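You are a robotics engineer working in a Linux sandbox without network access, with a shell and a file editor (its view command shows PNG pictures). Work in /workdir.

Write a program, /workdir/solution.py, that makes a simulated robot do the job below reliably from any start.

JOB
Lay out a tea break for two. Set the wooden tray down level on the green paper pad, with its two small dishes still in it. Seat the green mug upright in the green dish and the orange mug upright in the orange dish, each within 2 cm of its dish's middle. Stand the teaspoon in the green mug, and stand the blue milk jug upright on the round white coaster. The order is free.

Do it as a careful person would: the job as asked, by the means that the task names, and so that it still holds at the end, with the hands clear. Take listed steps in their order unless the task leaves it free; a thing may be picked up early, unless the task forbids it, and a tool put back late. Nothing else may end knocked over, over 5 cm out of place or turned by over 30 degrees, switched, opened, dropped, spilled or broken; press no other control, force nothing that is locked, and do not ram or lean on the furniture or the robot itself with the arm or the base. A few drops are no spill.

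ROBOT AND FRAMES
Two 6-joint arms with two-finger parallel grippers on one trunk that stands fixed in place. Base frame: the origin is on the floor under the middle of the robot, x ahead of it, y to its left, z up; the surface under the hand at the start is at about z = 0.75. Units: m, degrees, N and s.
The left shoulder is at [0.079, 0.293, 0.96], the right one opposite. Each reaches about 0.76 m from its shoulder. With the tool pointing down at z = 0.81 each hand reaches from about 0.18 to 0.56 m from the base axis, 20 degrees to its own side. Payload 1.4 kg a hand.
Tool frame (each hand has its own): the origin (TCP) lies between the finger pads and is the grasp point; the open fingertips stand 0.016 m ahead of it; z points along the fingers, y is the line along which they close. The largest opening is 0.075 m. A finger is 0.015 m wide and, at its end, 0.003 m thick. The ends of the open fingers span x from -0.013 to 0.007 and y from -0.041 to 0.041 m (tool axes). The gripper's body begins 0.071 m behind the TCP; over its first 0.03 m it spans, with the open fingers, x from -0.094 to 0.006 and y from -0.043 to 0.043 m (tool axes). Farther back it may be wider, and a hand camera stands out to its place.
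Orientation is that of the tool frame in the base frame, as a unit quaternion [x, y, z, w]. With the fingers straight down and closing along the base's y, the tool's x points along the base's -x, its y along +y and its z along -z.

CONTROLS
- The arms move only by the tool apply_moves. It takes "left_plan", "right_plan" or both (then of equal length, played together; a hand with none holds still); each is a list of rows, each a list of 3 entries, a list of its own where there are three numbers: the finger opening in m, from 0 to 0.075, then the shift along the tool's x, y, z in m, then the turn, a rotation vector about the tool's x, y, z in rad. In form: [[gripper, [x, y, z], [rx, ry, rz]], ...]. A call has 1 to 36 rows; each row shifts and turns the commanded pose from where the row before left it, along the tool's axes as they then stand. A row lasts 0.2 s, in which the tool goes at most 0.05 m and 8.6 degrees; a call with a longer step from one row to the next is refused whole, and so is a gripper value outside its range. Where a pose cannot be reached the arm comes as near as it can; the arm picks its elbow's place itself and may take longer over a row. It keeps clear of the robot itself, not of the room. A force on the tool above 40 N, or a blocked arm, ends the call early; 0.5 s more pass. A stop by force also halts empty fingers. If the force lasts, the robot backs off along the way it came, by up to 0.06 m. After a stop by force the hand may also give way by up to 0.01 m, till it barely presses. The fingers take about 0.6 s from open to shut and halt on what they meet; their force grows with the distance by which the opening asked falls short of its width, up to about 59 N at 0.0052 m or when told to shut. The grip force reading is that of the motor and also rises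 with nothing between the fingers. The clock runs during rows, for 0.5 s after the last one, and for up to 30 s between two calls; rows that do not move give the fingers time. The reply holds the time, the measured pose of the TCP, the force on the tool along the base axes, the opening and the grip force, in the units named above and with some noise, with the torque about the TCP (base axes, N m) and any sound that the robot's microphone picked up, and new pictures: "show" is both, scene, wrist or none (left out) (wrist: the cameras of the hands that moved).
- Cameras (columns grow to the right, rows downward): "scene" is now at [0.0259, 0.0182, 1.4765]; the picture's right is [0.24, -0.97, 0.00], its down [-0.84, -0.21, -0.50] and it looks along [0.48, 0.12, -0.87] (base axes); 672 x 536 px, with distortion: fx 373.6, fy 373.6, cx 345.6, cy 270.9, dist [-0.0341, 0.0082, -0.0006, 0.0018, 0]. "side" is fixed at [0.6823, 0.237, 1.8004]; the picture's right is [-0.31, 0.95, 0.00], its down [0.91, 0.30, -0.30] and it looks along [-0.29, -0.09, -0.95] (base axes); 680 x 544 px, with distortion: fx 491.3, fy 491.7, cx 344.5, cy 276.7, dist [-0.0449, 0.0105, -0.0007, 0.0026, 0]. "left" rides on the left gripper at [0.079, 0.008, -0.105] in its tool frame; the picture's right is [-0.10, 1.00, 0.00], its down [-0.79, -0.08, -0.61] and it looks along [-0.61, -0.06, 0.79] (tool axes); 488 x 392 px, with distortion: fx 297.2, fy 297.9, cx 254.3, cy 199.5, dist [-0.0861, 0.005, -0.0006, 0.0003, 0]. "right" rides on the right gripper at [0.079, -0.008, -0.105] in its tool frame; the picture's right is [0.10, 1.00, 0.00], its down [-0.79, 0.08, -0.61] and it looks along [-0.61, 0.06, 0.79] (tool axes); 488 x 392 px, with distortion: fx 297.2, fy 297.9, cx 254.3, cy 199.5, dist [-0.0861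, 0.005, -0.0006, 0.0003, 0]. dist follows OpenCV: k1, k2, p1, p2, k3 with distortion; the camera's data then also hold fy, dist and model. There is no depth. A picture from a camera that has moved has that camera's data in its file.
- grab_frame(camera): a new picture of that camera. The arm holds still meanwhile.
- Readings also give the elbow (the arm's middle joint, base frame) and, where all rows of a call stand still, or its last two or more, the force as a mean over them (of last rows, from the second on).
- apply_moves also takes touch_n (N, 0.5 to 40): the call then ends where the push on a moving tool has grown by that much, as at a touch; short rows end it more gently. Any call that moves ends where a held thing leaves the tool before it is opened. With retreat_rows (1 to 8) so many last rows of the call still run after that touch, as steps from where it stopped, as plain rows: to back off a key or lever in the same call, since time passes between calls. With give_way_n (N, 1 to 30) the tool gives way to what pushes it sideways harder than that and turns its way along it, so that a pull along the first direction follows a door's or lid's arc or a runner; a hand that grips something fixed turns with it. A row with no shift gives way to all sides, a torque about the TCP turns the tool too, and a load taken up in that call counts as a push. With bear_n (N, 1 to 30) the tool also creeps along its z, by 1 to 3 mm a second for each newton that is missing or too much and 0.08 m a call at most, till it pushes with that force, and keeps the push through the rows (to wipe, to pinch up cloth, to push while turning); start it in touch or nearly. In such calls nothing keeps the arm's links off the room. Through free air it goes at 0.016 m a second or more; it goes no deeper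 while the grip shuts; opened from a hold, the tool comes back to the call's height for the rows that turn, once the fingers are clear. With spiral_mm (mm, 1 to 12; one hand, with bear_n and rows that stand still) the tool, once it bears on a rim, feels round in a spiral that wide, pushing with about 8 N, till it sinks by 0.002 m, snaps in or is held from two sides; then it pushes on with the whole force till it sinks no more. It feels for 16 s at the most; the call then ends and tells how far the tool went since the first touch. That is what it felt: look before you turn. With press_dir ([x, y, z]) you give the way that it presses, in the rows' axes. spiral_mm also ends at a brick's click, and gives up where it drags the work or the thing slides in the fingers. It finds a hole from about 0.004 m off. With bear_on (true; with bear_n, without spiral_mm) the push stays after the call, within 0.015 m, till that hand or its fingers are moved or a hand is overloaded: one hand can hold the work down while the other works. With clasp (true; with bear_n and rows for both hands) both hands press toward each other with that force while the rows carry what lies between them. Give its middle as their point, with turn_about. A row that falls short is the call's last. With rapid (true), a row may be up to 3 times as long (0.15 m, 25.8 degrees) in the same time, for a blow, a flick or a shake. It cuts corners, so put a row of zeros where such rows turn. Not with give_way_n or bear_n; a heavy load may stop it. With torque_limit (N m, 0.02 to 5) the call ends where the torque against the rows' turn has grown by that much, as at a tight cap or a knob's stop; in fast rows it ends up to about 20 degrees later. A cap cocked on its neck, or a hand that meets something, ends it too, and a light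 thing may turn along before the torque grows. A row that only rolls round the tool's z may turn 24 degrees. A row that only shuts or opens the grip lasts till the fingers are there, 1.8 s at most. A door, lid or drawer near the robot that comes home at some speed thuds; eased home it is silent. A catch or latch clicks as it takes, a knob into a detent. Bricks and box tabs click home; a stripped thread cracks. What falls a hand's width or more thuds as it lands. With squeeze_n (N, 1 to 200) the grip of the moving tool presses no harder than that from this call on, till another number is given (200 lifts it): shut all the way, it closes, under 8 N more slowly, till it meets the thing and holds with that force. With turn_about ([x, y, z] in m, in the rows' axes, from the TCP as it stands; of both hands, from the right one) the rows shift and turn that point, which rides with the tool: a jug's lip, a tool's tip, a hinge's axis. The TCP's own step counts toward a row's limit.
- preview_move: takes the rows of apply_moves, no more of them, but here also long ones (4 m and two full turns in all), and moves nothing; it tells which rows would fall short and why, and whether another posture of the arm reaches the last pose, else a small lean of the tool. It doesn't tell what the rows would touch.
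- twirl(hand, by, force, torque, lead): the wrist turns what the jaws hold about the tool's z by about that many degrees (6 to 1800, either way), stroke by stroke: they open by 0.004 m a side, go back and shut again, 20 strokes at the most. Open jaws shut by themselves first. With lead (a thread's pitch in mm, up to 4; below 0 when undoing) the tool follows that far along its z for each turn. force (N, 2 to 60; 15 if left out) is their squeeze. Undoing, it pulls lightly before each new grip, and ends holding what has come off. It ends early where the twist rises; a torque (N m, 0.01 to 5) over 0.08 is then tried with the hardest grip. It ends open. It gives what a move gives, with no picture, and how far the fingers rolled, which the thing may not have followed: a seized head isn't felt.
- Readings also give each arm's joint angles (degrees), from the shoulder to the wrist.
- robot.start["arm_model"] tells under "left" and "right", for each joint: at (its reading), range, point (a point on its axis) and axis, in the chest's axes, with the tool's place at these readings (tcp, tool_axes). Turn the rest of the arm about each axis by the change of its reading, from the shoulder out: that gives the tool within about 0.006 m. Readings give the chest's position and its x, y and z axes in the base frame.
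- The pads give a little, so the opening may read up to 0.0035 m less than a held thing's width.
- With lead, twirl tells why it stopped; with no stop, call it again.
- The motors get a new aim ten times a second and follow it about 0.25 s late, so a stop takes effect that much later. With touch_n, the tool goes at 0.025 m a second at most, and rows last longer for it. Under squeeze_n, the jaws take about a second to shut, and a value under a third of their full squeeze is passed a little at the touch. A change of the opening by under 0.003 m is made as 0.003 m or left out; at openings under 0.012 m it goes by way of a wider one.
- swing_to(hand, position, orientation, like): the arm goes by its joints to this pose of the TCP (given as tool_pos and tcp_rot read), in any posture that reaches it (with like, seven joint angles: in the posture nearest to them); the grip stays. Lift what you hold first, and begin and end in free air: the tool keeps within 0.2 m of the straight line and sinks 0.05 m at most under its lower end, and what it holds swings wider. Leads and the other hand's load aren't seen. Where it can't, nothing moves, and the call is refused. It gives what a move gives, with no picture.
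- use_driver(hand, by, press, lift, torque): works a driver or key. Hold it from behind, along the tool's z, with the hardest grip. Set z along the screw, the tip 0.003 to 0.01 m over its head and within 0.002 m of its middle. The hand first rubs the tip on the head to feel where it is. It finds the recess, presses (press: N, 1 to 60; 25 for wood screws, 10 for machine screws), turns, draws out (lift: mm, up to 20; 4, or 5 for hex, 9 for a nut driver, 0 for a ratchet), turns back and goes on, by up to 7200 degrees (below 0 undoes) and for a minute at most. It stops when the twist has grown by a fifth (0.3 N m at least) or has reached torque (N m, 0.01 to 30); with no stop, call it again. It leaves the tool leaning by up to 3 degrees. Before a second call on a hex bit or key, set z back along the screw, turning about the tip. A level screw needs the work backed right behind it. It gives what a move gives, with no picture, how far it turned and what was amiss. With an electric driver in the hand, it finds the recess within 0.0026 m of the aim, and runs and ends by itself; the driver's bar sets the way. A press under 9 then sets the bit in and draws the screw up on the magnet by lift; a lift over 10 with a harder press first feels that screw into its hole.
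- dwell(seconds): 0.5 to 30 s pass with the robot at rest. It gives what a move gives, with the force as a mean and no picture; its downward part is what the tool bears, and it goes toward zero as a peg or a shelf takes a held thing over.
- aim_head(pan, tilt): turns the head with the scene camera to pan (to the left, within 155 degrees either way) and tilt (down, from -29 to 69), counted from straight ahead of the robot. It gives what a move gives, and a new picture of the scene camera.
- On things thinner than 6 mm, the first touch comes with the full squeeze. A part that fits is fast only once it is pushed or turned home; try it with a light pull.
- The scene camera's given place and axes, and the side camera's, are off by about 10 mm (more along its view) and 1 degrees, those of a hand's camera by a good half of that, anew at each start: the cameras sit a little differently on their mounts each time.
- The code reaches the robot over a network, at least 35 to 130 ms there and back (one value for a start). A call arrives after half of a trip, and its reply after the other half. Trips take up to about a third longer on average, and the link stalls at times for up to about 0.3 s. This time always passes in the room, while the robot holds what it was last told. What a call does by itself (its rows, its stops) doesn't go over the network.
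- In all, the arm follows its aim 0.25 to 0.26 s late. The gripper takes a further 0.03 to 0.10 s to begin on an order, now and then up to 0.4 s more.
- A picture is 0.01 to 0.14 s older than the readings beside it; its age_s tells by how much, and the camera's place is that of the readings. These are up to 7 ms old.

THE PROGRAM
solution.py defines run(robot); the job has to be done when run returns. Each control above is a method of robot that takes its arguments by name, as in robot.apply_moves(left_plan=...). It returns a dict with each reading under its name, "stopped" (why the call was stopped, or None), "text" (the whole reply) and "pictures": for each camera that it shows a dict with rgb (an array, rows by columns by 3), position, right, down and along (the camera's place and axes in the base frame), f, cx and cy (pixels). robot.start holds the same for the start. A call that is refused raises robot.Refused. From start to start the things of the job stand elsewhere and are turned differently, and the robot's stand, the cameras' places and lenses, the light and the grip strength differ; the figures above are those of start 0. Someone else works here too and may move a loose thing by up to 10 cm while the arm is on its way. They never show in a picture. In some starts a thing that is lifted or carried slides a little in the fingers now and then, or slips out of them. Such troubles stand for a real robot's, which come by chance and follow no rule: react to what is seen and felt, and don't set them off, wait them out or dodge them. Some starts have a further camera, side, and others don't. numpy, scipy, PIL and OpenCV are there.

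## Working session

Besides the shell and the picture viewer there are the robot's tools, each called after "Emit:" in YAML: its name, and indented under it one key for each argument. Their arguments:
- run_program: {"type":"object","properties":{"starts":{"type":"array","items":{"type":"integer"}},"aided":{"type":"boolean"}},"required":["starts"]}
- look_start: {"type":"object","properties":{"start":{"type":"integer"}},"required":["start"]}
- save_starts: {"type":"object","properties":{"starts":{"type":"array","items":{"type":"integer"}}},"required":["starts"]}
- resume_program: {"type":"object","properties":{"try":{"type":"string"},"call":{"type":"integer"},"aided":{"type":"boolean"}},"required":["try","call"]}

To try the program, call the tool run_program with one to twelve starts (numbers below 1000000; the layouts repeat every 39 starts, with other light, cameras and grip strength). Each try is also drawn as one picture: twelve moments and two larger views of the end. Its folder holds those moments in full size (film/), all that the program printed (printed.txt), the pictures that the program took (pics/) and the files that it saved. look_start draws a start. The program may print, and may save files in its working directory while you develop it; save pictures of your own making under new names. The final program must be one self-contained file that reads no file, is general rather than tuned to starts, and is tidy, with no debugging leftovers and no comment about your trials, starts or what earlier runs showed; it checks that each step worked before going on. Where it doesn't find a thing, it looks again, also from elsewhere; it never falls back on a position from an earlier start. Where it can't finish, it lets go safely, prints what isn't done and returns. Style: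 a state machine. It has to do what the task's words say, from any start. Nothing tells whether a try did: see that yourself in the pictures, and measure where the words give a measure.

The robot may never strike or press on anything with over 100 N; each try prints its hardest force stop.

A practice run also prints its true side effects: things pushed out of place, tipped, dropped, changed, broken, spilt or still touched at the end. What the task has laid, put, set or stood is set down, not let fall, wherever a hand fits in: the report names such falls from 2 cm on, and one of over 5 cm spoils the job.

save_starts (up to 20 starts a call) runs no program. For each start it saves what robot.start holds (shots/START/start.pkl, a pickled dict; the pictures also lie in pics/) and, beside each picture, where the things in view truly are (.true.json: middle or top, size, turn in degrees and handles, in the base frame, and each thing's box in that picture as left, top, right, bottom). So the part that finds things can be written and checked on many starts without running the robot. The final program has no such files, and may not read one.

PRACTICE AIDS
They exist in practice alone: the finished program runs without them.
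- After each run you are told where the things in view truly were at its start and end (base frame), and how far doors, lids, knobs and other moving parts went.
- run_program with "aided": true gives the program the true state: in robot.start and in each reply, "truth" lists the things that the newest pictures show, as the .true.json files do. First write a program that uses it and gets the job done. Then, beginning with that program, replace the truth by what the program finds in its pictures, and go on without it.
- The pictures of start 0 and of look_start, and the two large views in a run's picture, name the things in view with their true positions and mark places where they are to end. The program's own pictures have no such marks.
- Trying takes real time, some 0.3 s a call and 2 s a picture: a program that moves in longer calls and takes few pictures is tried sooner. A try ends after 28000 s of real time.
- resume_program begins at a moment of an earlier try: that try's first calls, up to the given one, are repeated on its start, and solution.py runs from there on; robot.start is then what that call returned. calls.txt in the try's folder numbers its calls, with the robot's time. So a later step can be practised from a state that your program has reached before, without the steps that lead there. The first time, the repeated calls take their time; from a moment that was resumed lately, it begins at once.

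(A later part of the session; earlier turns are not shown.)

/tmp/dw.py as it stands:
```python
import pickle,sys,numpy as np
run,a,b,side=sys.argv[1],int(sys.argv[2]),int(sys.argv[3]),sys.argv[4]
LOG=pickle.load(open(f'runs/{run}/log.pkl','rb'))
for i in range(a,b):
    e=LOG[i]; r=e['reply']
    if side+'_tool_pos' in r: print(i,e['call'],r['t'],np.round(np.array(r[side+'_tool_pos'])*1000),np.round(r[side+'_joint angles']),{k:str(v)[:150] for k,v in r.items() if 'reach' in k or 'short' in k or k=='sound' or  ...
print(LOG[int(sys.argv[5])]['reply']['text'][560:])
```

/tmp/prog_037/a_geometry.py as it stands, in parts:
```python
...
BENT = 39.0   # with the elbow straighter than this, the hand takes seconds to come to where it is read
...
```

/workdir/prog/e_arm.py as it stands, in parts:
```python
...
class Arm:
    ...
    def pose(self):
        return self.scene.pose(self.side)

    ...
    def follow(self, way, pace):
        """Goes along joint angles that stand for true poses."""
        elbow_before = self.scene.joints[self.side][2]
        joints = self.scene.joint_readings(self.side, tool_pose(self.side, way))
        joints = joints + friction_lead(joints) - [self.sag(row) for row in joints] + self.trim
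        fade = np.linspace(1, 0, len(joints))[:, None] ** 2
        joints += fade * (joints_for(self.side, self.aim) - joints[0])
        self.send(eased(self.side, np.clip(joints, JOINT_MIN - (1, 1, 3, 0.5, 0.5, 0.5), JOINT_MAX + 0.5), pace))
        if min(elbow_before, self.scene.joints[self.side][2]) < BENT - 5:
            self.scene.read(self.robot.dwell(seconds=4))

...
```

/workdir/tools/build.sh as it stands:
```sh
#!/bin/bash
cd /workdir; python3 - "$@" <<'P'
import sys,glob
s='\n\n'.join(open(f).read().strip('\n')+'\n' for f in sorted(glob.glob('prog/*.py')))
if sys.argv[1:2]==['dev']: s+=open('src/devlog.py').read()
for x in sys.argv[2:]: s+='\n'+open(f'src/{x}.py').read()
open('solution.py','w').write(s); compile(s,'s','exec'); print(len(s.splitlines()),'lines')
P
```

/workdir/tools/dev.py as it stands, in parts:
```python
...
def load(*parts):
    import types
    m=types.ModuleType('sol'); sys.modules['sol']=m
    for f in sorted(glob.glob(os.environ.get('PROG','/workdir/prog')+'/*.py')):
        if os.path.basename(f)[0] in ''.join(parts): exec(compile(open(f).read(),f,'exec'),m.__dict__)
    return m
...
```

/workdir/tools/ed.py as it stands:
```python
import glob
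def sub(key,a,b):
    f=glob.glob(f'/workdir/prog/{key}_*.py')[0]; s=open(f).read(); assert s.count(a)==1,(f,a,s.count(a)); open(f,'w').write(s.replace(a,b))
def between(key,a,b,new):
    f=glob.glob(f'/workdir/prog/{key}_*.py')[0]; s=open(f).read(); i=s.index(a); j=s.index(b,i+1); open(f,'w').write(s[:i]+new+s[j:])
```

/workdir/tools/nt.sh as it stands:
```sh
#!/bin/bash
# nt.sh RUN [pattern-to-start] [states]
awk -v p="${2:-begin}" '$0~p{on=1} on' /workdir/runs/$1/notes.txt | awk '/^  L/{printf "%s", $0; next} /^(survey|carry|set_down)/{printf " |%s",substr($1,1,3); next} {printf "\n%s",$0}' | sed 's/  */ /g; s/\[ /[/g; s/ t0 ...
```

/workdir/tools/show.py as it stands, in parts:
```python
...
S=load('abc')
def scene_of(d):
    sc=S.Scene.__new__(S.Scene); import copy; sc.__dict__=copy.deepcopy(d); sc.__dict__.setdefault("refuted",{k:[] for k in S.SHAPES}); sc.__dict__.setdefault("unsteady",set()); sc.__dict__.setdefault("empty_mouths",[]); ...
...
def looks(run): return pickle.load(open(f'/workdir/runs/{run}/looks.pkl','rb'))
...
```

Emit:
run_program:
  starts: [1077,1078,1079,1080,1081,1082,1083,1084,1085,1086,1087,1088]

```text
start 1077: the program ran to its end; ended at 443 s after 213 calls; force stops 0; side effects: none; picture: runs/039_start1077/film.png
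truly, at the start (base frame, m): finished work tray middle [0.6, -0.198, 0.765], turned -90.0 degrees; paper pad middle [0.36, -0.185, 0.753], turned -166.0 degrees; mug middle [0.257, 0.132, 0.797], turned -90.0 degrees; clay trinket dish middle [0.585, -0.154, 0.764], turned -90.0 degrees; mug middle [0.328, -0.538, 0.797], turned -90.0 degrees; clay trinket dish middle [0.615, -0.242, 0.764], turned -90.0 degrees; teaspoon middle [0.385, -0.408, 0.757], turned 23.0 degrees; milk jug middle [0.413, 0.07, 0.8], turned -94.0 degrees; coaster blank middle [0.652, -0.011, 0.752], turned -47.0 degrees
truly, at the end (base frame, m): finished work tray middle [0.358, -0.183, 0.772], turned -76.0 degrees; paper pad middle [0.36, -0.185, 0.753], turned -166.0 degrees; mug middle [0.315, -0.147, 0.827], turned -175.0 degrees; clay trinket dish middle [0.334, -0.144, 0.771], turned -76.0 degrees; mug middle [0.398, -0.225, 0.827], turned -10.0 degrees; clay trinket dish middle [0.383, -0.222, 0.771], turned -76.0 degrees; teaspoon middle [0.353, -0.153, 0.851], turned 152.0 degrees; milk jug middle [0.671, -0.001, 0.805], turned 48.0 degrees; coaster blank middle [0.66, -0.015, 0.752], turned -48.0 degrees
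tries {'tray': 1, 'green mug': 1, 'orange mug': 1, 'jug': 5, 'spoon': 1} stops 3 t 442.8

start 1078: the program ran to its end; ended at 341 s after 172 calls; force stops 0; side effects: none; picture: runs/039_start1078/film.png
truly, at the start (base frame, m): finished work tray middle [0.55, -0.062, 0.765], turned -90.0 degrees; paper pad middle [0.323, -0.052, 0.753], turned -90.0 degrees; mug middle [0.312, 0.151, 0.797], turned -90.0 degrees; clay trinket dish middle [0.535, -0.018, 0.764], turned -90.0 degrees; mug middle [0.347, -0.274, 0.797], turned -90.0 degrees; clay trinket dish middle [0.565, -0.106, 0.764], turned -90.0 degrees; teaspoon middle [0.522, -0.208, 0.757], turned 9.0 degrees; milk jug middle [0.523, 0.276, 0.8], turned 93.0 degrees; coaster blank middle [0.732, 0.158, 0.752], turned -127.0 degrees
truly, at the end (base frame, m): finished work tray middle [0.319, -0.053, 0.772], turned -91.0 degrees; paper pad middle [0.322, -0.052, 0.753], turned -90.0 degrees; mug middle [0.289, -0.008, 0.827], turned -179.0 degrees; clay trinket dish middle [0.305, -0.01, 0.771], turned -91.0 degrees; mug middle [0.343, -0.111, 0.827], turned -63.0 degrees; clay trinket dish middle [0.334, -0.097, 0.771], turned -91.0 degrees; teaspoon middle [0.327, -0.009, 0.85], turned -180.0 degrees; milk jug middle [0.748, 0.165, 0.805], turned 20.0 degrees; coaster blank middle [0.732, 0.158, 0.752], turned -127.0 degrees
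tries {'tray': 1, 'green mug': 3, 'orange mug': 1, 'jug': 1, 'spoon': 1} stops 1 t 340.6

start 1079: the program ran to its end; ended at 306 s after 155 calls; force stops 0; side effects: none; picture: runs/039_start1079/film.png
truly, at the start (base frame, m): finished work tray middle [0.65, -0.063, 0.765], turned -90.0 degrees; paper pad middle [0.413, 0.087, 0.753], turned -1.0 degrees; mug middle [0.488, 0.309, 0.797], turned -90.0 degrees; clay trinket dish middle [0.635, -0.019, 0.764], turned -90.0 degrees; mug middle [0.358, -0.216, 0.797], turned -90.0 degrees; clay trinket dish middle [0.665, -0.107, 0.764], turned -90.0 degrees; teaspoon middle [0.546, -0.361, 0.757], turned -56.0 degrees; milk jug middle [0.652, 0.274, 0.8], turned 89.0 degrees; coaster blank middle [0.766, 0.117, 0.752], turned -65.0 degrees
truly, at the end (base frame, m): finished work tray middle [0.423, 0.097, 0.772], turned -91.0 degrees; paper pad middle [0.413, 0.087, 0.753], turned -1.0 degrees; mug middle [0.398, 0.146, 0.827], turned 177.0 degrees; clay trinket dish middle [0.408, 0.142, 0.771], turned -91.0 degrees; mug middle [0.432, 0.044, 0.827], turned -125.0 degrees; clay trinket dish middle [0.437, 0.053, 0.771], turned -91.0 degrees; teaspoon middle [0.431, 0.128, 0.851], turned 145.0 degrees; milk jug middle [0.788, 0.12, 0.805], turned 19.0 degrees; coaster blank middle [0.766, 0.117, 0.752], turned -65.0 degrees
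tries {'tray': 1, 'green mug': 1, 'orange mug': 1, 'jug': 1, 'spoon': 1} stops 0 t 305.8

start 1080: the program ran to its end; ended at 408 s after 203 calls; force stops 0; side effects: none; picture: runs/039_start1080/film.png
truly, at the start (base frame, m): finished work tray middle [0.744, -0.05, 0.765], turned -90.0 degrees; paper pad middle [0.497, -0.025, 0.753], turned 88.0 degrees; mug middle [0.529, 0.282, 0.797], turned -90.0 degrees; clay trinket dish middle [0.729, -0.006, 0.764], turned -90.0 degrees; mug middle [0.43, -0.228, 0.797], turned -90.0 degrees; clay trinket dish middle [0.759, -0.094, 0.764], turned -90.0 degrees; teaspoon middle [0.801, -0.271, 0.757], turned 131.0 degrees; milk jug middle [0.656, 0.387, 0.8], turned -61.0 degrees; coaster blank middle [0.752, 0.246, 0.752], turned -101.0 degrees
truly, at the end (base frame, m): finished work tray middle [0.495, -0.021, 0.772], turned -91.0 degrees; paper pad middle [0.497, -0.025, 0.753], turned 88.0 degrees; mug middle [0.466, 0.024, 0.827], turned -180.0 degrees; clay trinket dish middle [0.48, 0.025, 0.771], turned -90.0 degrees; mug middle [0.497, -0.077, 0.827], turned -131.0 degrees; clay trinket dish middle [0.509, -0.065, 0.771], turned -91.0 degrees; teaspoon middle [0.503, 0.031, 0.85], turned -162.0 degrees; milk jug middle [0.771, 0.24, 0.805], turned -22.0 degrees; coaster blank middle [0.752, 0.246, 0.752], turned -101.0 degrees
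tries {'tray': 2, 'green mug': 1, 'orange mug': 2, 'jug': 1, 'spoon': 3} stops 0 t 407.4

start 1081: the program ran to its end; ended at 321 s after 165 calls; force stops 0; side effects: none; picture: runs/039_start1081/film.png
truly, at the start (base frame, m): finished work tray middle [0.6, 0.028, 0.765], turned -90.0 degrees; paper pad middle [0.349, 0.002, 0.753], turned 164.0 degrees; mug middle [0.388, 0.381, 0.797], turned -90.0 degrees; clay trinket dish middle [0.585, 0.072, 0.764], turned -90.0 degrees; mug middle [0.344, -0.35, 0.797], turned -90.0 degrees; clay trinket dish middle [0.615, -0.016, 0.764], turned -90.0 degrees; teaspoon middle [0.609, -0.146, 0.757], turned 138.0 degrees; milk jug middle [0.564, 0.477, 0.8], turned -10.0 degrees; coaster blank middle [0.748, 0.294, 0.752], turned -1.0 degrees
truly, at the end (base frame, m): finished work tray middle [0.339, 0.004, 0.772], turned -105.0 degrees; paper pad middle [0.349, 0.002, 0.753], turned 164.0 degrees; mug middle [0.343, 0.062, 0.827], turned 55.0 degrees; clay trinket dish middle [0.337, 0.051, 0.771], turned -105.0 degrees; mug middle [0.348, -0.055, 0.827], turned -63.0 degrees; clay trinket dish middle [0.344, -0.041, 0.771], turned -104.0 degrees; teaspoon middle [0.32, 0.031, 0.849], turned 79.0 degrees; milk jug middle [0.766, 0.288, 0.805], turned -16.0 degrees; coaster blank middle [0.748, 0.294, 0.752], turned -2.0 degrees
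tries {'tray': 1, 'green mug': 1, 'orange mug': 1, 'jug': 1, 'spoon': 2} stops 0 t 320.5

start 1082: the program ran to its end; ended at 284 s after 145 calls; force stops 0; side effects: none; picture: runs/039_start1082/film.png
truly, at the start (base frame, m): finished work tray middle [0.6, -0.143, 0.765], turned -90.0 degrees; paper pad middle [0.373, -0.133, 0.753], turned -90.0 degrees; mug middle [0.332, 0.137, 0.797], turned -90.0 degrees; clay trinket dish middle [0.585, -0.099, 0.764], turned -90.0 degrees; mug middle [0.385, -0.491, 0.797], turned -90.0 degrees; clay trinket dish middle [0.615, -0.187, 0.764], turned -90.0 degrees; teaspoon middle [0.573, -0.331, 0.757], turned 8.0 degrees; milk jug middle [0.49, 0.182, 0.8], turned 84.0 degrees; coaster blank middle [0.614, 0.279, 0.752], turned 60.0 degrees
truly, at the end (base frame, m): finished work tray middle [0.376, -0.128, 0.772], turned -88.0 degrees; paper pad middle [0.373, -0.133, 0.753], turned -90.0 degrees; mug middle [0.347, -0.084, 0.827], turned -175.0 degrees; clay trinket dish middle [0.359, -0.084, 0.771], turned -88.0 degrees; mug middle [0.407, -0.176, 0.827], turned -31.0 degrees; clay trinket dish middle [0.393, -0.17, 0.771], turned -91.0 degrees; teaspoon middle [0.383, -0.092, 0.85], turned 152.0 degrees; milk jug middle [0.594, 0.285, 0.805], turned 170.0 degrees; coaster blank middle [0.614, 0.279, 0.752], turned 60.0 degrees
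tries {'tray': 1, 'green mug': 2, 'orange mug': 1, 'jug': 1, 'spoon': 1} stops 0 t 283.9

start 1083: the program ran to its end; ended at 320 s after 157 calls; force stops 0; side effects: none; picture: runs/039_start1083/film.png
truly, at the start (base frame, m): finished work tray middle [0.46, -0.389, 0.765], turned -135.0 degrees; paper pad middle [0.286, -0.21, 0.753], turned 135.0 degrees; mug middle [0.409, -0.03, 0.797], turned -135.0 degrees; clay trinket dish middle [0.48, -0.347, 0.764], turned -135.0 degrees; mug middle [0.207, -0.449, 0.797], turned -135.0 degrees; clay trinket dish middle [0.439, -0.431, 0.764], turned -135.0 degrees; teaspoon middle [0.286, -0.549, 0.757], turned -30.0 degrees; milk jug middle [0.611, 0.037, 0.8], turned -113.0 degrees; coaster blank middle [0.74, -0.366, 0.752], turned 60.0 degrees
truly, at the end (base frame, m): finished work tray middle [0.297, -0.194, 0.772], turned -136.0 degrees; paper pad middle [0.286, -0.21, 0.753], turned 135.0 degrees; mug middle [0.309, -0.136, 0.827], turned 128.0 degrees; clay trinket dish middle [0.319, -0.153, 0.771], turned -136.0 degrees; mug middle [0.258, -0.229, 0.827], turned 169.0 degrees; clay trinket dish middle [0.277, -0.235, 0.771], turned -135.0 degrees; teaspoon middle [0.337, -0.16, 0.85], turned 142.0 degrees; milk jug middle [0.716, -0.37, 0.805], turned -175.0 degrees; coaster blank middle [0.74, -0.366, 0.752], turned 60.0 degrees
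tries {'tray': 3, 'green mug': 1, 'orange mug': 1, 'jug': 1, 'spoon': 1} stops 0 t 319.9

start 1084: the program ran to its end; ended at 262 s after 137 calls; force stops 0; side effects: none; picture: runs/039_start1084/film.png
truly, at the start (base frame, m): finished work tray middle [0.55, -0.03, 0.765], turned -90.0 degrees; paper pad middle [0.332, -0.059, 0.753], turned 178.0 degrees; mug middle [0.28, 0.179, 0.797], turned -90.0 degrees; clay trinket dish middle [0.535, 0.014, 0.764], turned -90.0 degrees; mug middle [0.346, -0.43, 0.797], turned -90.0 degrees; clay trinket dish middle [0.565, -0.074, 0.764], turned -90.0 degrees; teaspoon middle [0.533, -0.277, 0.757], turned 167.0 degrees; milk jug middle [0.479, 0.295, 0.8], turned 103.0 degrees; coaster blank middle [0.659, 0.3, 0.752], turned 128.0 degrees
truly, at the end (base frame, m): finished work tray middle [0.328, -0.059, 0.772], turned -93.0 degrees; paper pad middle [0.332, -0.059, 0.753], turned 178.0 degrees; mug middle [0.321, -0.001, 0.827], turned 61.0 degrees; clay trinket dish middle [0.315, -0.015, 0.771], turned -94.0 degrees; mug middle [0.353, -0.109, 0.827], turned -29.0 degrees; clay trinket dish middle [0.34, -0.102, 0.771], turned -98.0 degrees; teaspoon middle [0.321, -0.001, 0.849], turned -117.0 degrees; milk jug middle [0.646, 0.307, 0.805], turned 168.0 degrees; coaster blank middle [0.659, 0.3, 0.752], turned 128.0 degrees
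tries {'tray': 1, 'green mug': 1, 'orange mug': 1, 'jug': 1, 'spoon': 1} stops 0 t 261.9

start 1085: the program ran to its end; ended at 274 s after 140 calls; force stops 0; side effects: none; picture: runs/039_start1085/film.png
truly, at the start (base frame, m): finished work tray middle [0.5, -0.09, 0.765], turned -90.0 degrees; paper pad middle [0.273, -0.08, 0.753], turned -90.0 degrees; mug middle [0.269, 0.147, 0.797], turned -90.0 degrees; clay trinket dish middle [0.485, -0.046, 0.764], turned -90.0 degrees; mug middle [0.308, -0.257, 0.797], turned -90.0 degrees; clay trinket dish middle [0.515, -0.134, 0.764], turned -90.0 degrees; teaspoon middle [0.507, -0.391, 0.757], turned -78.0 degrees; milk jug middle [0.38, 0.358, 0.8], turned 110.0 degrees; coaster blank middle [0.66, 0.204, 0.752], turned -81.0 degrees
truly, at the end (base frame, m): finished work tray middle [0.264, -0.076, 0.772], turned -90.0 degrees; paper pad middle [0.273, -0.08, 0.753], turned -90.0 degrees; mug middle [0.251, -0.021, 0.827], turned 40.0 degrees; clay trinket dish middle [0.249, -0.032, 0.771], turned -90.0 degrees; mug middle [0.273, -0.131, 0.827], turned -117.0 degrees; clay trinket dish middle [0.279, -0.12, 0.771], turned -90.0 degrees; teaspoon middle [0.231, -0.015, 0.849], turned -76.0 degrees; milk jug middle [0.639, 0.216, 0.805], turned 166.0 degrees; coaster blank middle [0.66, 0.204, 0.752], turned -81.0 degrees; bead spoon middle [0.46, 0.798, 0.757], turned 2.0 degrees
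tries {'tray': 1, 'green mug': 1, 'orange mug': 1, 'jug': 1, 'spoon': 1} stops 0 t 273.5

start 1086: the program ran to its end; ended at 377 s after 209 calls; force stops 0; side effects: none; picture: runs/039_start1086/film.png
truly, at the start (base frame, m): finished work tray middle [0.7, -0.192, 0.765], turned -90.0 degrees; paper pad middle [0.473, -0.182, 0.753], turned -90.0 degrees; mug middle [0.407, 0.062, 0.797], turned -90.0 degrees; clay trinket dish middle [0.685, -0.148, 0.764], turned -90.0 degrees; mug middle [0.392, -0.458, 0.797], turned -90.0 degrees; clay trinket dish middle [0.715, -0.236, 0.764], turned -90.0 degrees; teaspoon middle [0.569, -0.464, 0.757], turned 116.0 degrees; milk jug middle [0.555, 0.105, 0.8], turned 150.0 degrees; coaster blank middle [0.719, -0.003, 0.752], turned -83.0 degrees
truly, at the end (base frame, m): finished work tray middle [0.485, -0.178, 0.772], turned -89.0 degrees; paper pad middle [0.473, -0.182, 0.753], turned -90.0 degrees; mug middle [0.458, -0.134, 0.827], turned 178.0 degrees; clay trinket dish middle [0.469, -0.134, 0.771], turned -89.0 degrees; mug middle [0.512, -0.232, 0.827], turned -39.0 degrees; clay trinket dish middle [0.498, -0.222, 0.771], turned -89.0 degrees; teaspoon middle [0.495, -0.142, 0.85], turned 159.0 degrees; milk jug middle [0.698, 0.012, 0.805], turned 144.0 degrees; coaster blank middle [0.719, -0.003, 0.752], turned -83.0 degrees
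tries {'tray': 2, 'green mug': 2, 'orange mug': 1, 'jug': 1, 'spoon': 2} stops 0 t 377.4

start 1087: the program ran to its end; ended at 276 s after 144 calls; force stops 0; side effects: none; picture: runs/039_start1087/film.png
truly, at the start (base frame, m): finished work tray middle [0.469, -0.45, 0.765], turned -135.0 degrees; paper pad middle [0.291, -0.281, 0.753], turned -132.0 degrees; mug middle [0.397, -0.09, 0.797], turned -135.0 degrees; clay trinket dish middle [0.489, -0.409, 0.764], turned -135.0 degrees; mug middle [0.126, -0.559, 0.797], turned -135.0 degrees; clay trinket dish middle [0.448, -0.492, 0.764], turned -135.0 degrees; teaspoon middle [0.284, -0.559, 0.757], turned -152.0 degrees; milk jug middle [0.684, -0.031, 0.8], turned 98.0 degrees; coaster blank middle [0.746, -0.405, 0.752], turned 47.0 degrees
truly, at the end (base frame, m): finished work tray middle [0.307, -0.297, 0.772], turned -131.0 degrees; paper pad middle [0.291, -0.281, 0.753], turned -131.0 degrees; mug middle [0.333, -0.242, 0.827], turned 69.0 degrees; clay trinket dish middle [0.324, -0.255, 0.771], turned -131.0 degrees; mug middle [0.278, -0.343, 0.827], turned -168.0 degrees; clay trinket dish middle [0.29, -0.34, 0.771], turned -130.0 degrees; teaspoon middle [0.343, -0.27, 0.85], turned 144.0 degrees; milk jug middle [0.77, -0.396, 0.805], turned 31.0 degrees; coaster blank middle [0.746, -0.405, 0.752], turned 47.0 degrees
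tries {'tray': 1, 'green mug': 1, 'orange mug': 2, 'jug': 1, 'spoon': 1} stops 0 t 275.6

start 1088: the program ran to its end; ended at 257 s after 131 calls; force stops 0; side effects: none; picture: runs/039_start1088/film.png
truly, at the start (base frame, m): finished work tray middle [0.55, -0.153, 0.765], turned -90.0 degrees; paper pad middle [0.285, -0.142, 0.753], turned -7.0 degrees; mug middle [0.267, 0.128, 0.797], turned -90.0 degrees; clay trinket dish middle [0.535, -0.109, 0.764], turned -90.0 degrees; mug middle [0.315, -0.538, 0.797], turned -90.0 degrees; clay trinket dish middle [0.565, -0.197, 0.764], turned -90.0 degrees; teaspoon middle [0.461, -0.401, 0.757], turned -43.0 degrees; milk jug middle [0.576, 0.268, 0.8], turned 96.0 degrees; coaster blank middle [0.733, 0.083, 0.752], turned -14.0 degrees
truly, at the end (base frame, m): finished work tray middle [0.287, -0.138, 0.772], turned -96.0 degrees; paper pad middle [0.285, -0.142, 0.753], turned -7.0 degrees; mug middle [0.284, -0.079, 0.827], turned 63.0 degrees; clay trinket dish middle [0.277, -0.093, 0.771], turned -96.0 degrees; mug middle [0.312, -0.185, 0.827], turned -18.0 degrees; clay trinket dish middle [0.298, -0.182, 0.771], turned -96.0 degrees; teaspoon middle [0.264, -0.08, 0.849], turned -62.0 degrees; milk jug middle [0.754, 0.089, 0.805], turned 10.0 degrees; coaster blank middle [0.733, 0.083, 0.752], turned -14.0 degrees; bead spoon middle [0.51, 0.748, 0.757], turned 2.0 degrees
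tries {'tray': 1, 'green mug': 1, 'orange mug': 1, 'jug': 1, 'spoon': 1} stops 0 t 256.9
```

```bash
cd /workdir; cat tools/res.py | head -30; ls runs/039_start1077; python3 tools/res.py 039; tools/nt.sh 039_start1077 "let_go.*orange" 32 190
```

```text
import sys,glob,re
for d in sorted(glob.glob(f'/workdir/runs/{sys.argv[1]}_*')):
    out=[]
    for l in open(d+'/notes.txt'):
        w=l.split()
        if w[0] in('TOPPLED','NO'): out.append('\n   '+' '.join(w[:4]))
        if w[0]=='approach': out.append('| %s%s %s %s'%(w[3][:3],'*'*('*' in l),w[-2][4:],w[-1]))
        if w[0] in('drag','lift','let_go','back_off','recover','search'): out.append(w[0]+(re.search(r'gap(\d+)',l)[1] if w[0]=='lift' else ''))
        if w[0][0]=='L' and w[0][-2:]=='sc':
            m=re.search(r'(ju|gm|om)\??\([^)]* (t\d+/\d+)',l)
            if m: out.append(w[0][:-2]+':'+m[2])
    print(d.split('start')[1],*out)
calls.txt
film
film.png
log.pkl
looks.pkl
notes.txt
pics
printed.txt
solution.py
1077 | tra 1.2 tilt9 lift5 let_go | gre 0.3 tilt9 lift7 let_go | ora 0.2 tilt0 lift7 let_go | jug 0.3 tilt54 lift60 recover back_off | jug 0.6 tilt55 lift60 recover recover back_off search | jug* 5.8 tilt40 drag | jug* 5.7 tilt74 lift6 let_go | jug 0.8 tilt55 lift60 let_go | spo 1.0 tilt30 lift8 let_go
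1078 | tra 2.0 tilt15 lift5 let_go | gre 0.2 tilt0 lift8 let_go | gre 0.2 tilt0 lift8 recover back_off | gre 0.2 tilt0 lift7 let_go | ora 0.2 tilt0 lift8 let_go | jug 0.6 tilt59 lift60 let_go | spo 1.1 tilt20 lift7 let_go
1079 | tra 2.3 tilt45 lift5 let_go | gre 0.3 tilt10 lift7 let_go | ora 0.6 tilt19 lift6 let_go | jug 1.3 tilt70 lift60 let_go | spo 1.3 tilt30 lift8 let_go
1080 | tra 6.5 tilt45 lift5 let_go | tra 7.1 tilt49 lift5 let_go | gre 0.6 tilt20 lift6 let_go | ora 0.4 tilt9 back_off | ora 0.6 tilt20 lift6 let_go | jug 0.5 tilt64 lift60 let_go | spo* 6.7 tilt50 drag | spo* 3.1 tilt40 lift2 let_go | spo 0.5 tilt10 lift7 let_go
1081 | tra 2.3 tilt15 lift5 let_go | gre 0.2 tilt0 lift7 let_go | ora 0.2 tilt0 lift7 let_go | jug 0.3 tilt59 lift61 let_go | spo* 2.4 tilt39 lift6 let_go | spo 1.0 tilt29 lift8 let_go
1082 | tra 1.1 tilt20 lift5 let_go | gre 0.3 tilt0 back_off | gre 0.3 tilt10 lift6 let_go | ora 0.2 tilt0 lift7 let_go | jug 0.2 tilt45 lift61 let_go | spo 0.7 tilt29 lift7 let_go
1083 | tra 3.4 tilt4 back_off | tra 3.2 tilt4 back_off | tra 3.7 tilt10 lift5 let_go | gre 0.3 tilt9 lift7 let_go | ora 0.1 tilt0 lift8 let_go | jug 0.9 tilt60 lift61 let_go | spo 3.8 tilt9 lift7 let_go
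1084 | tra 1.1 tilt19 lift5 let_go | gre 0.2 tilt0 lift8 let_go | ora 0.2 tilt0 lift7 let_go | jug 0.2 tilt44 lift61 let_go | spo 3.5 tilt9 lift7 let_go
1085 | tra 4.0 tilt34 lift5 let_go | gre 0.2 tilt0 lift8 let_go | ora 0.1 tilt0 lift8 let_go | jug 0.3 tilt45 lift61 let_go | spo 1.0 tilt29 lift8 let_go
1086 | tra 4.7 tilt40 lift5 let_go | tra 4.9 tilt40 lift5 let_go | gre 0.5 tilt10 back_off | gre 1.4 tilt29 lift6 let_go | ora 0.3 tilt10 lift6 let_go | jug 1.7 tilt64 lift60 let_go | spo* 1.6 tilt29 lift7 let_go | spo 0.6 tilt10 lift8 let_go
1087 search | tra 3.2 tilt14 lift5 let_go | gre 0.2 tilt0 lift7 let_go search | ora 0.1 tilt0 back_off | ora 0.2 tilt0 lift8 let_go | jug 0.8 tilt65 lift60 let_go | spo 0.9 tilt20 lift8 let_go
1088 | tra 3.3 tilt5 lift5 let_go | gre 0.2 tilt0 lift8 let_go | ora 0.2 tilt0 lift7 let_go | jug 0.8 tilt65 lift60 let_go | spo 1.5 tilt29 lift7 let_go
let_go c76 t149 orange mug r [358 -245 863] gap6.9 off[0 0 0] L34ri |sur L35sc 
calibrate c82 t160 jug l [251 522 1019] gap75.0 L36le 
approach c84 t166 jug l [274 -40 1010] gap75.0 cost0.3 tilt54 L37le L38le 
grasp c88 t173 jug l [408 118 857] gap75.0 off[-4 0 -38 0 0 0] L39le 
lift c91 t179 jug l [417 89 833] gap60.8 off[0 0 0 0 0 0] L40le |car
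 STOPPED 94 stopped in row 10 (left hand): the held thing left the tool; the comma
recover c94 t185 jug l [577 23 882] gap0.0
back_off c94 t185 jug l [577 23 882] gap0.0 off[-39 -2 -33 -1 -4 1] |sur L41sc 
approach c99 t197 jug r [249 -521 1019] gap26.7 cost0.6 tilt55 L42ri L43ri L44ri 
grasp c105 t211 jug r [519 32 856] gap74.8 off[-3 0 -39 0 0 0] L45ri L46ri 
lift c110 t219 jug r [521 65 832] gap60.6 off[0 0 0 0 0 0] L47ri |car
 STOPPED 114 stopped in row 8 (right hand): the held thing left the tool; the comma
recover c114 t225 jug r [592 36 875] gap2.7 |car
 STOPPED 115 stopped in row 5 (right hand): the held thing left the tool; the comma
recover c115 t227 jug r [620 24 878] gap0.0
back_off c115 t227 jug r [620 24 878] gap0.0 off[-30 3 -29 2 -5 -2] |sur L48sc MISSING ['coaster']
search c120 t239 L49si MISSING []
approach c121 t239 jug* r [250 -519 1018] gap75.0 cost5.8 tilt40 L50ri L51ri 
drag c125 t256 jug* r [581 -45 811] gap12.3 |sur L52sc 
approach c133 t280 jug* r [246 -517 1018] gap0.0 cost5.7 tilt74 L53ri L54ri 
grasp c137 t295 jug* r [545 -66 838] gap40.0 off[0 4 -36 0 0 1] L55ri 
lift c140 t301 jug* r [549 -33 825] gap6.9 off[0 0 0 0 0 0] L56ri |car L57sc L58ri |set L59ri L60ri 
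let_go c153 t324 jug* r [432 47 845] gap6.9 off[3 3 2] L61ri |sur L62sc 
approach c159 t339 jug r [248 -520 1021] gap26.7 cost0.8 tilt55 L63ri L64ri 
grasp c163 t349 jug r [415 83 858] gap74.6 off[-3 2 -39 0 0 0] L65ri 
lift c166 t354 jug r [443 70 832] gap60.9 off[0 0 0 0 0 0] L66ri |car L67sc L68ri L69ri |set L70ri 
let_go c176 t367 jug r [663 -11 836] gap60.9 off[1 1 0] L71ri |sur L72sc 
approach c182 t380 spoon r [248 -519 1016] gap74.9 cost1.0 tilt30 L73ri L74ri L75ri 
grasp c188 t389 spoon r [325 -433 802] gap34.2 off[-2 1 -40 0 0 0] L76ri L77ri 
lift c194 t400 spoon r [344 -425 766] gap8.1 off[1 0 0 0 -5 0] L78ri 
bring_near c196 t403 spoon r [343 -425 805] gap8.1 L79ri |car L80sc L81ri L82ri |set L83ri 
let_go c207 t427 spoon r [328 -134 920] gap8.1 off[0 0 0] L84ri MISSING ['spoon'] |sur L85sc MISSING []
```

```bash
cd /workdir; cat tools/bo.sh; tools/bo.sh 039_start1078 039_start1080 039_start1082 039_start1083 039_start1086 039_start1087 | cut -c1-200
```

```text
#!/bin/bash
# the looks before each back_off / recover / search / staged move
for r in "$@"; do echo "== $r"; awk '/^  L/{n++; l=$0; next} /^(back_off|recover|search)|STOPPED|REFUSED/{print prev " >>" l " >> " $0; l=""} /^[a-z]/{prev=$1}' /workdir/runs/$r/notes.txt | sed 's/  */ /g; s/\[ /[/g; s/ t0\/0//g; s/ y0//g' | cut -c1-${W:-230} | head -${N:-14}; done
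== 039_start1078
bring_near >> L27le >> STOPPED 64 stopped in row 8 (left hand): the held thing left the tool; the comman
bring_near >> >> recover c64 t136 green mug l [303 141 869] gap0.0
recover >> >> back_off c64 t136 green mug l [303 141 869] gap0.0 off[5 0 -36 1 -2 1]
== 039_start1080
approach >> L36ri >> back_off c86 t175 orange mug r [385 -223 870] gap39.4 off[32 -71 -44 1 0 2]
== 039_start1082
approach >> L18le >> back_off c41 t82 green mug l [362 164 873] gap40.0 off[51 50 -40 0 0 14]
== 039_start1083
approach >> L4ri MISSING ['tray'] >> back_off c10 t28 tray r [522 -446 817] gap29.5 off[0 1 -39 -1 0 0]
approach >> L7ri MISSING ['tray'] >> back_off c21 t58 tray r [531 -436 819] gap29.5 off[-1 0 -41 -1 0 0]
== 039_start1086
approach >> L26ri >> back_off c63 t116 green mug r [370 63 871] gap39.6 off[-105 -114 -21 -29 0 -165]
== 039_start1087
survey >> L1sc >> search c4 t12 
survey >> L24sc MISSING ['spoon'] >> search c57 t117 
approach >> L26ri >> back_off c60 t123 orange mug r [123 -589 938] gap39.8 off[-38 58 -104 -1 0 -125]
```

```bash
cd /workdir; sed -n 1,25p runs/039_start1083/notes.txt | cut -c1-120; OMP_NUM_THREADS=1 python3 tools/show.py 039_start1083 3 4 7 10
```

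```text
begin c0 t0 
  L0sc MISSING []
survey c1 t0 
  L1sc 
calibrate c4 t13 tray r [ 249 -521 1021] gap75.1
  L2ri 
approach c6 t21 tray r [ 311 -356 1019] gap75.1 cost3.4 tilt4
  L3ri 
  L4ri MISSING ['tray']
back_off c10 t28 tray r [ 522 -446  817] gap29.5 off[  0   1 -39  -1   0   0]
survey c14 t39 
  L5sc MISSING []
approach c17 t49 tray r [ 248 -517 1016] gap29.5 cost3.2 tilt4
  L6ri 
  L7ri MISSING ['tray']
back_off c21 t58 tray r [ 531 -436  819] gap29.5 off[ -1   0 -41  -1   0   0]
survey c25 t69 
  L8sc MISSING []
approach c28 t79 tray r [ 246 -516 1017] gap29.5 cost3.7 tilt10
  L9ri 
  L10ri 
grasp c32 t90 tray r [ 408 -331  816] gap29.5 off[  1   3 -39   0   0   0]
  L11ri 
lift c35 t95 tray r [ 406 -337  776] gap5.6 off[0 0 0 0 0 0]
  L12ri 
```

View /workdir/out/m1.png

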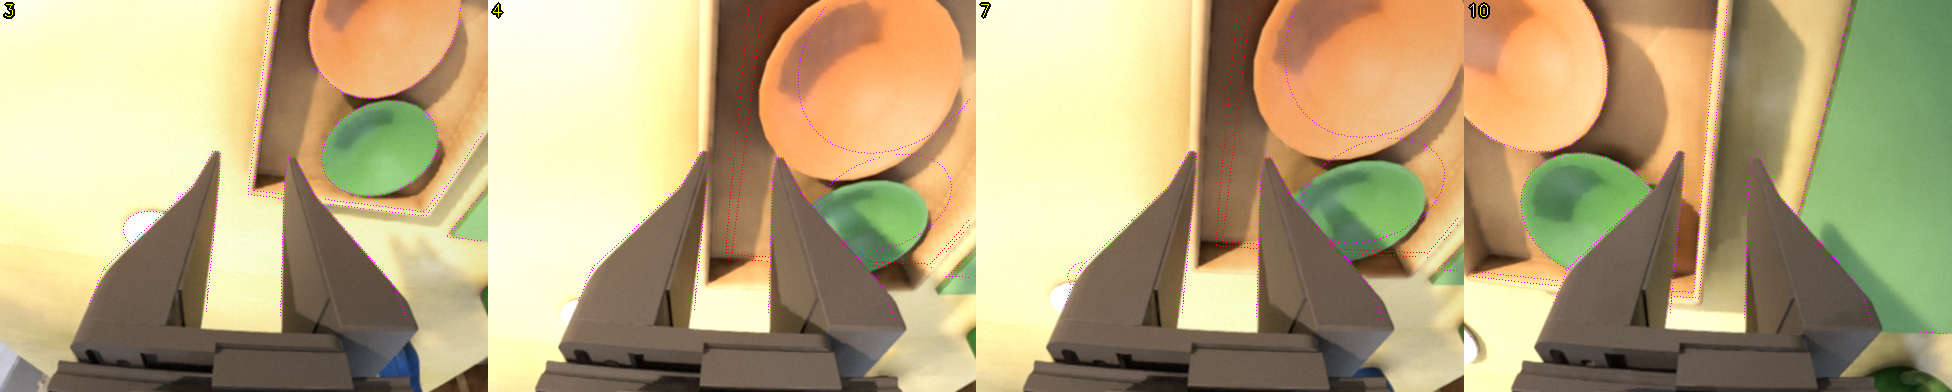

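```bash
cd /workdir; python3 /tmp/dw.py 039_start1083 5 23 right 9 | head -12; cat > /tmp/jump.py <<'EOF'
import sys; sys.path.insert(0,'tools')
from show import *
rows=[]
for f in sorted(glob.glob('runs/03[579]*/looks.pkl')):
    run=f.split('/')[1]; LK=looks(run); LOG=pickle.load(open(f'runs/{run}/log.pkl','rb'))
    for i,L in enumerate(LK):
        c=L['camera']
        if c in S.SIDES:
            a,b=scene_of(L['before']),scene_of(L['after'])
            d=np.linalg.norm((a.pose(c+' camera')-b.pose(c+' camera'))[:3,3])*1000
            e=a.joints[c][2]; dw=LOG[L['call']-1]['call']=='dwell'
            rows.append((e,d,dw,len(b.missing-a.missing)>0,run,i,c))
    del LK,LOG
pickle.dump(rows,open('/tmp/jump.pkl','wb'))
E=np.array([r[:4] for r in rows],float)
for lo,hi in ((0,30),(30,34),(34,37),(37,40),(40,43),(43,46),(46,50),(50,60),(60,80),(80,170)):
    m=(E[:,0]>=lo)&(E[:,0]<hi)
    if m.any(): print(lo,hi,m.sum(),'dwelt',int(E[m,2].sum()),'jump med %.1f p90 %.1f max %.1f'%(np.median(E[m,1]),np.percentile(E[m,1],90),E[m,1].max()),'missing',int(E[m,3].sum()))
for r in rows:
    if r[0]<46 and (r[3] or r[1]>5): print(r[4],r[5],r[6],round(r[0]),round(r[1],1),r[2],r[3])
EOF
OMP_NUM_THREADS=1 python3 /tmp/jump.py
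```

```text
5 apply_moves 21.3 [ 303. -351. 1012.] [-12. -10.   0. 106.  68.  90.  -0.] {}
7 apply_moves 25.3 [ 505. -441.  868.] [-15.  62.   0.  36.  85.  86. -57.] {}
9 apply_moves 28.6 [ 499. -445.  804.] [-16.  65.   0.  44.  76.  84. -57.] {}
11 apply_moves 30.4 [ 499. -444.  803.] [-16.  65.   0.  45.  76.  84. -57.] {}
12 apply_moves 31.6 [ 499. -444.  803.] [-16.  65.   0.  45.  76.  84. -57.] {}
13 apply_moves 34.8 [ 513. -452.  867.] [-16.  67.   0.  27.  89.  84. -58.] {}
14 dwell 39.3 [ 511. -452.  864.] [-16.  67.   0.  28.  88.  84. -58.] {}
15 apply_moves 43.7 [ 239. -506. 1007.] [-51.   8.   0.  90.  80.  87.  -2.] {}
16 dwell 48.2 [ 239. -507. 1009.] [-51.   8.   0.  90.  80.  87.  -2.] {}
17 aim_head 49.3 [ 239. -507. 1009.] [-51.   8.   0.  90.  80.  87.  -2.] {}
18 apply_moves 55.5 [ 503. -439.  865.] [-15.  63.   0.  36.  86.  85. -56.] {}
20 apply_moves 58.7 [ 508. -436.  807.] [-15.  65.   0.  44.  75.  84. -56.] {}
0 30 26 dwelt 24 jump med 0.8 p90 3.0 max 5.9 missing 0
30 34 6 dwelt 4 jump med 0.4 p90 2.2 max 2.8 missing 0
34 37 15 dwelt 0 jump med 1.2 p90 2.5 max 8.6 missing 0
37 40 35 dwelt 0 jump med 0.7 p90 4.5 max 11.2 missing 0
40 43 35 dwelt 0 jump med 0.9 p90 3.9 max 19.4 missing 0
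43 46 38 dwelt 0 jump med 0.6 p90 3.9 max 15.1 missing 2
46 50 55 dwelt 1 jump med 0.6 p90 2.9 max 24.1 missing 0
50 60 230 dwelt 0 jump med 0.5 p90 2.2 max 20.1 missing 2
60 80 525 dwelt 0 jump med 0.6 p90 2.5 max 31.7 missing 13
80 170 1211 dwelt 0 jump med 0.6 p90 2.2 max 26.8 missing 6
035_start1054 2 left 40 11.2 False False
035_start1058 2 right 40 19.4 False False
035_start1059 2 left 38 6.5 False False
035_start1060 2 left 46 15.1 False False
035_start1060 3 left 19 5.9 True False
035_start1061 2 left 40 5.8 False False
035_start1063 65 right 44 5.7 False False
037_start1075 3 left 45 8.5 False False
039_start1083 3 right 36 8.6 False False
039_start1083 4 right 45 0.7 False True
039_start1083 7 right 44 0.5 False True
```

```bash
cd /workdir; python3 - <<'EOF'
import sys; sys.path.insert(0,'tools')
from ed import *
sub('e','''[2]) < BENT - 5:''','''[2]) < BENT + 1:''')
EOF
tools/build.sh dev; cp -r prog /tmp/prog_040
```

```text
2148 lines
```

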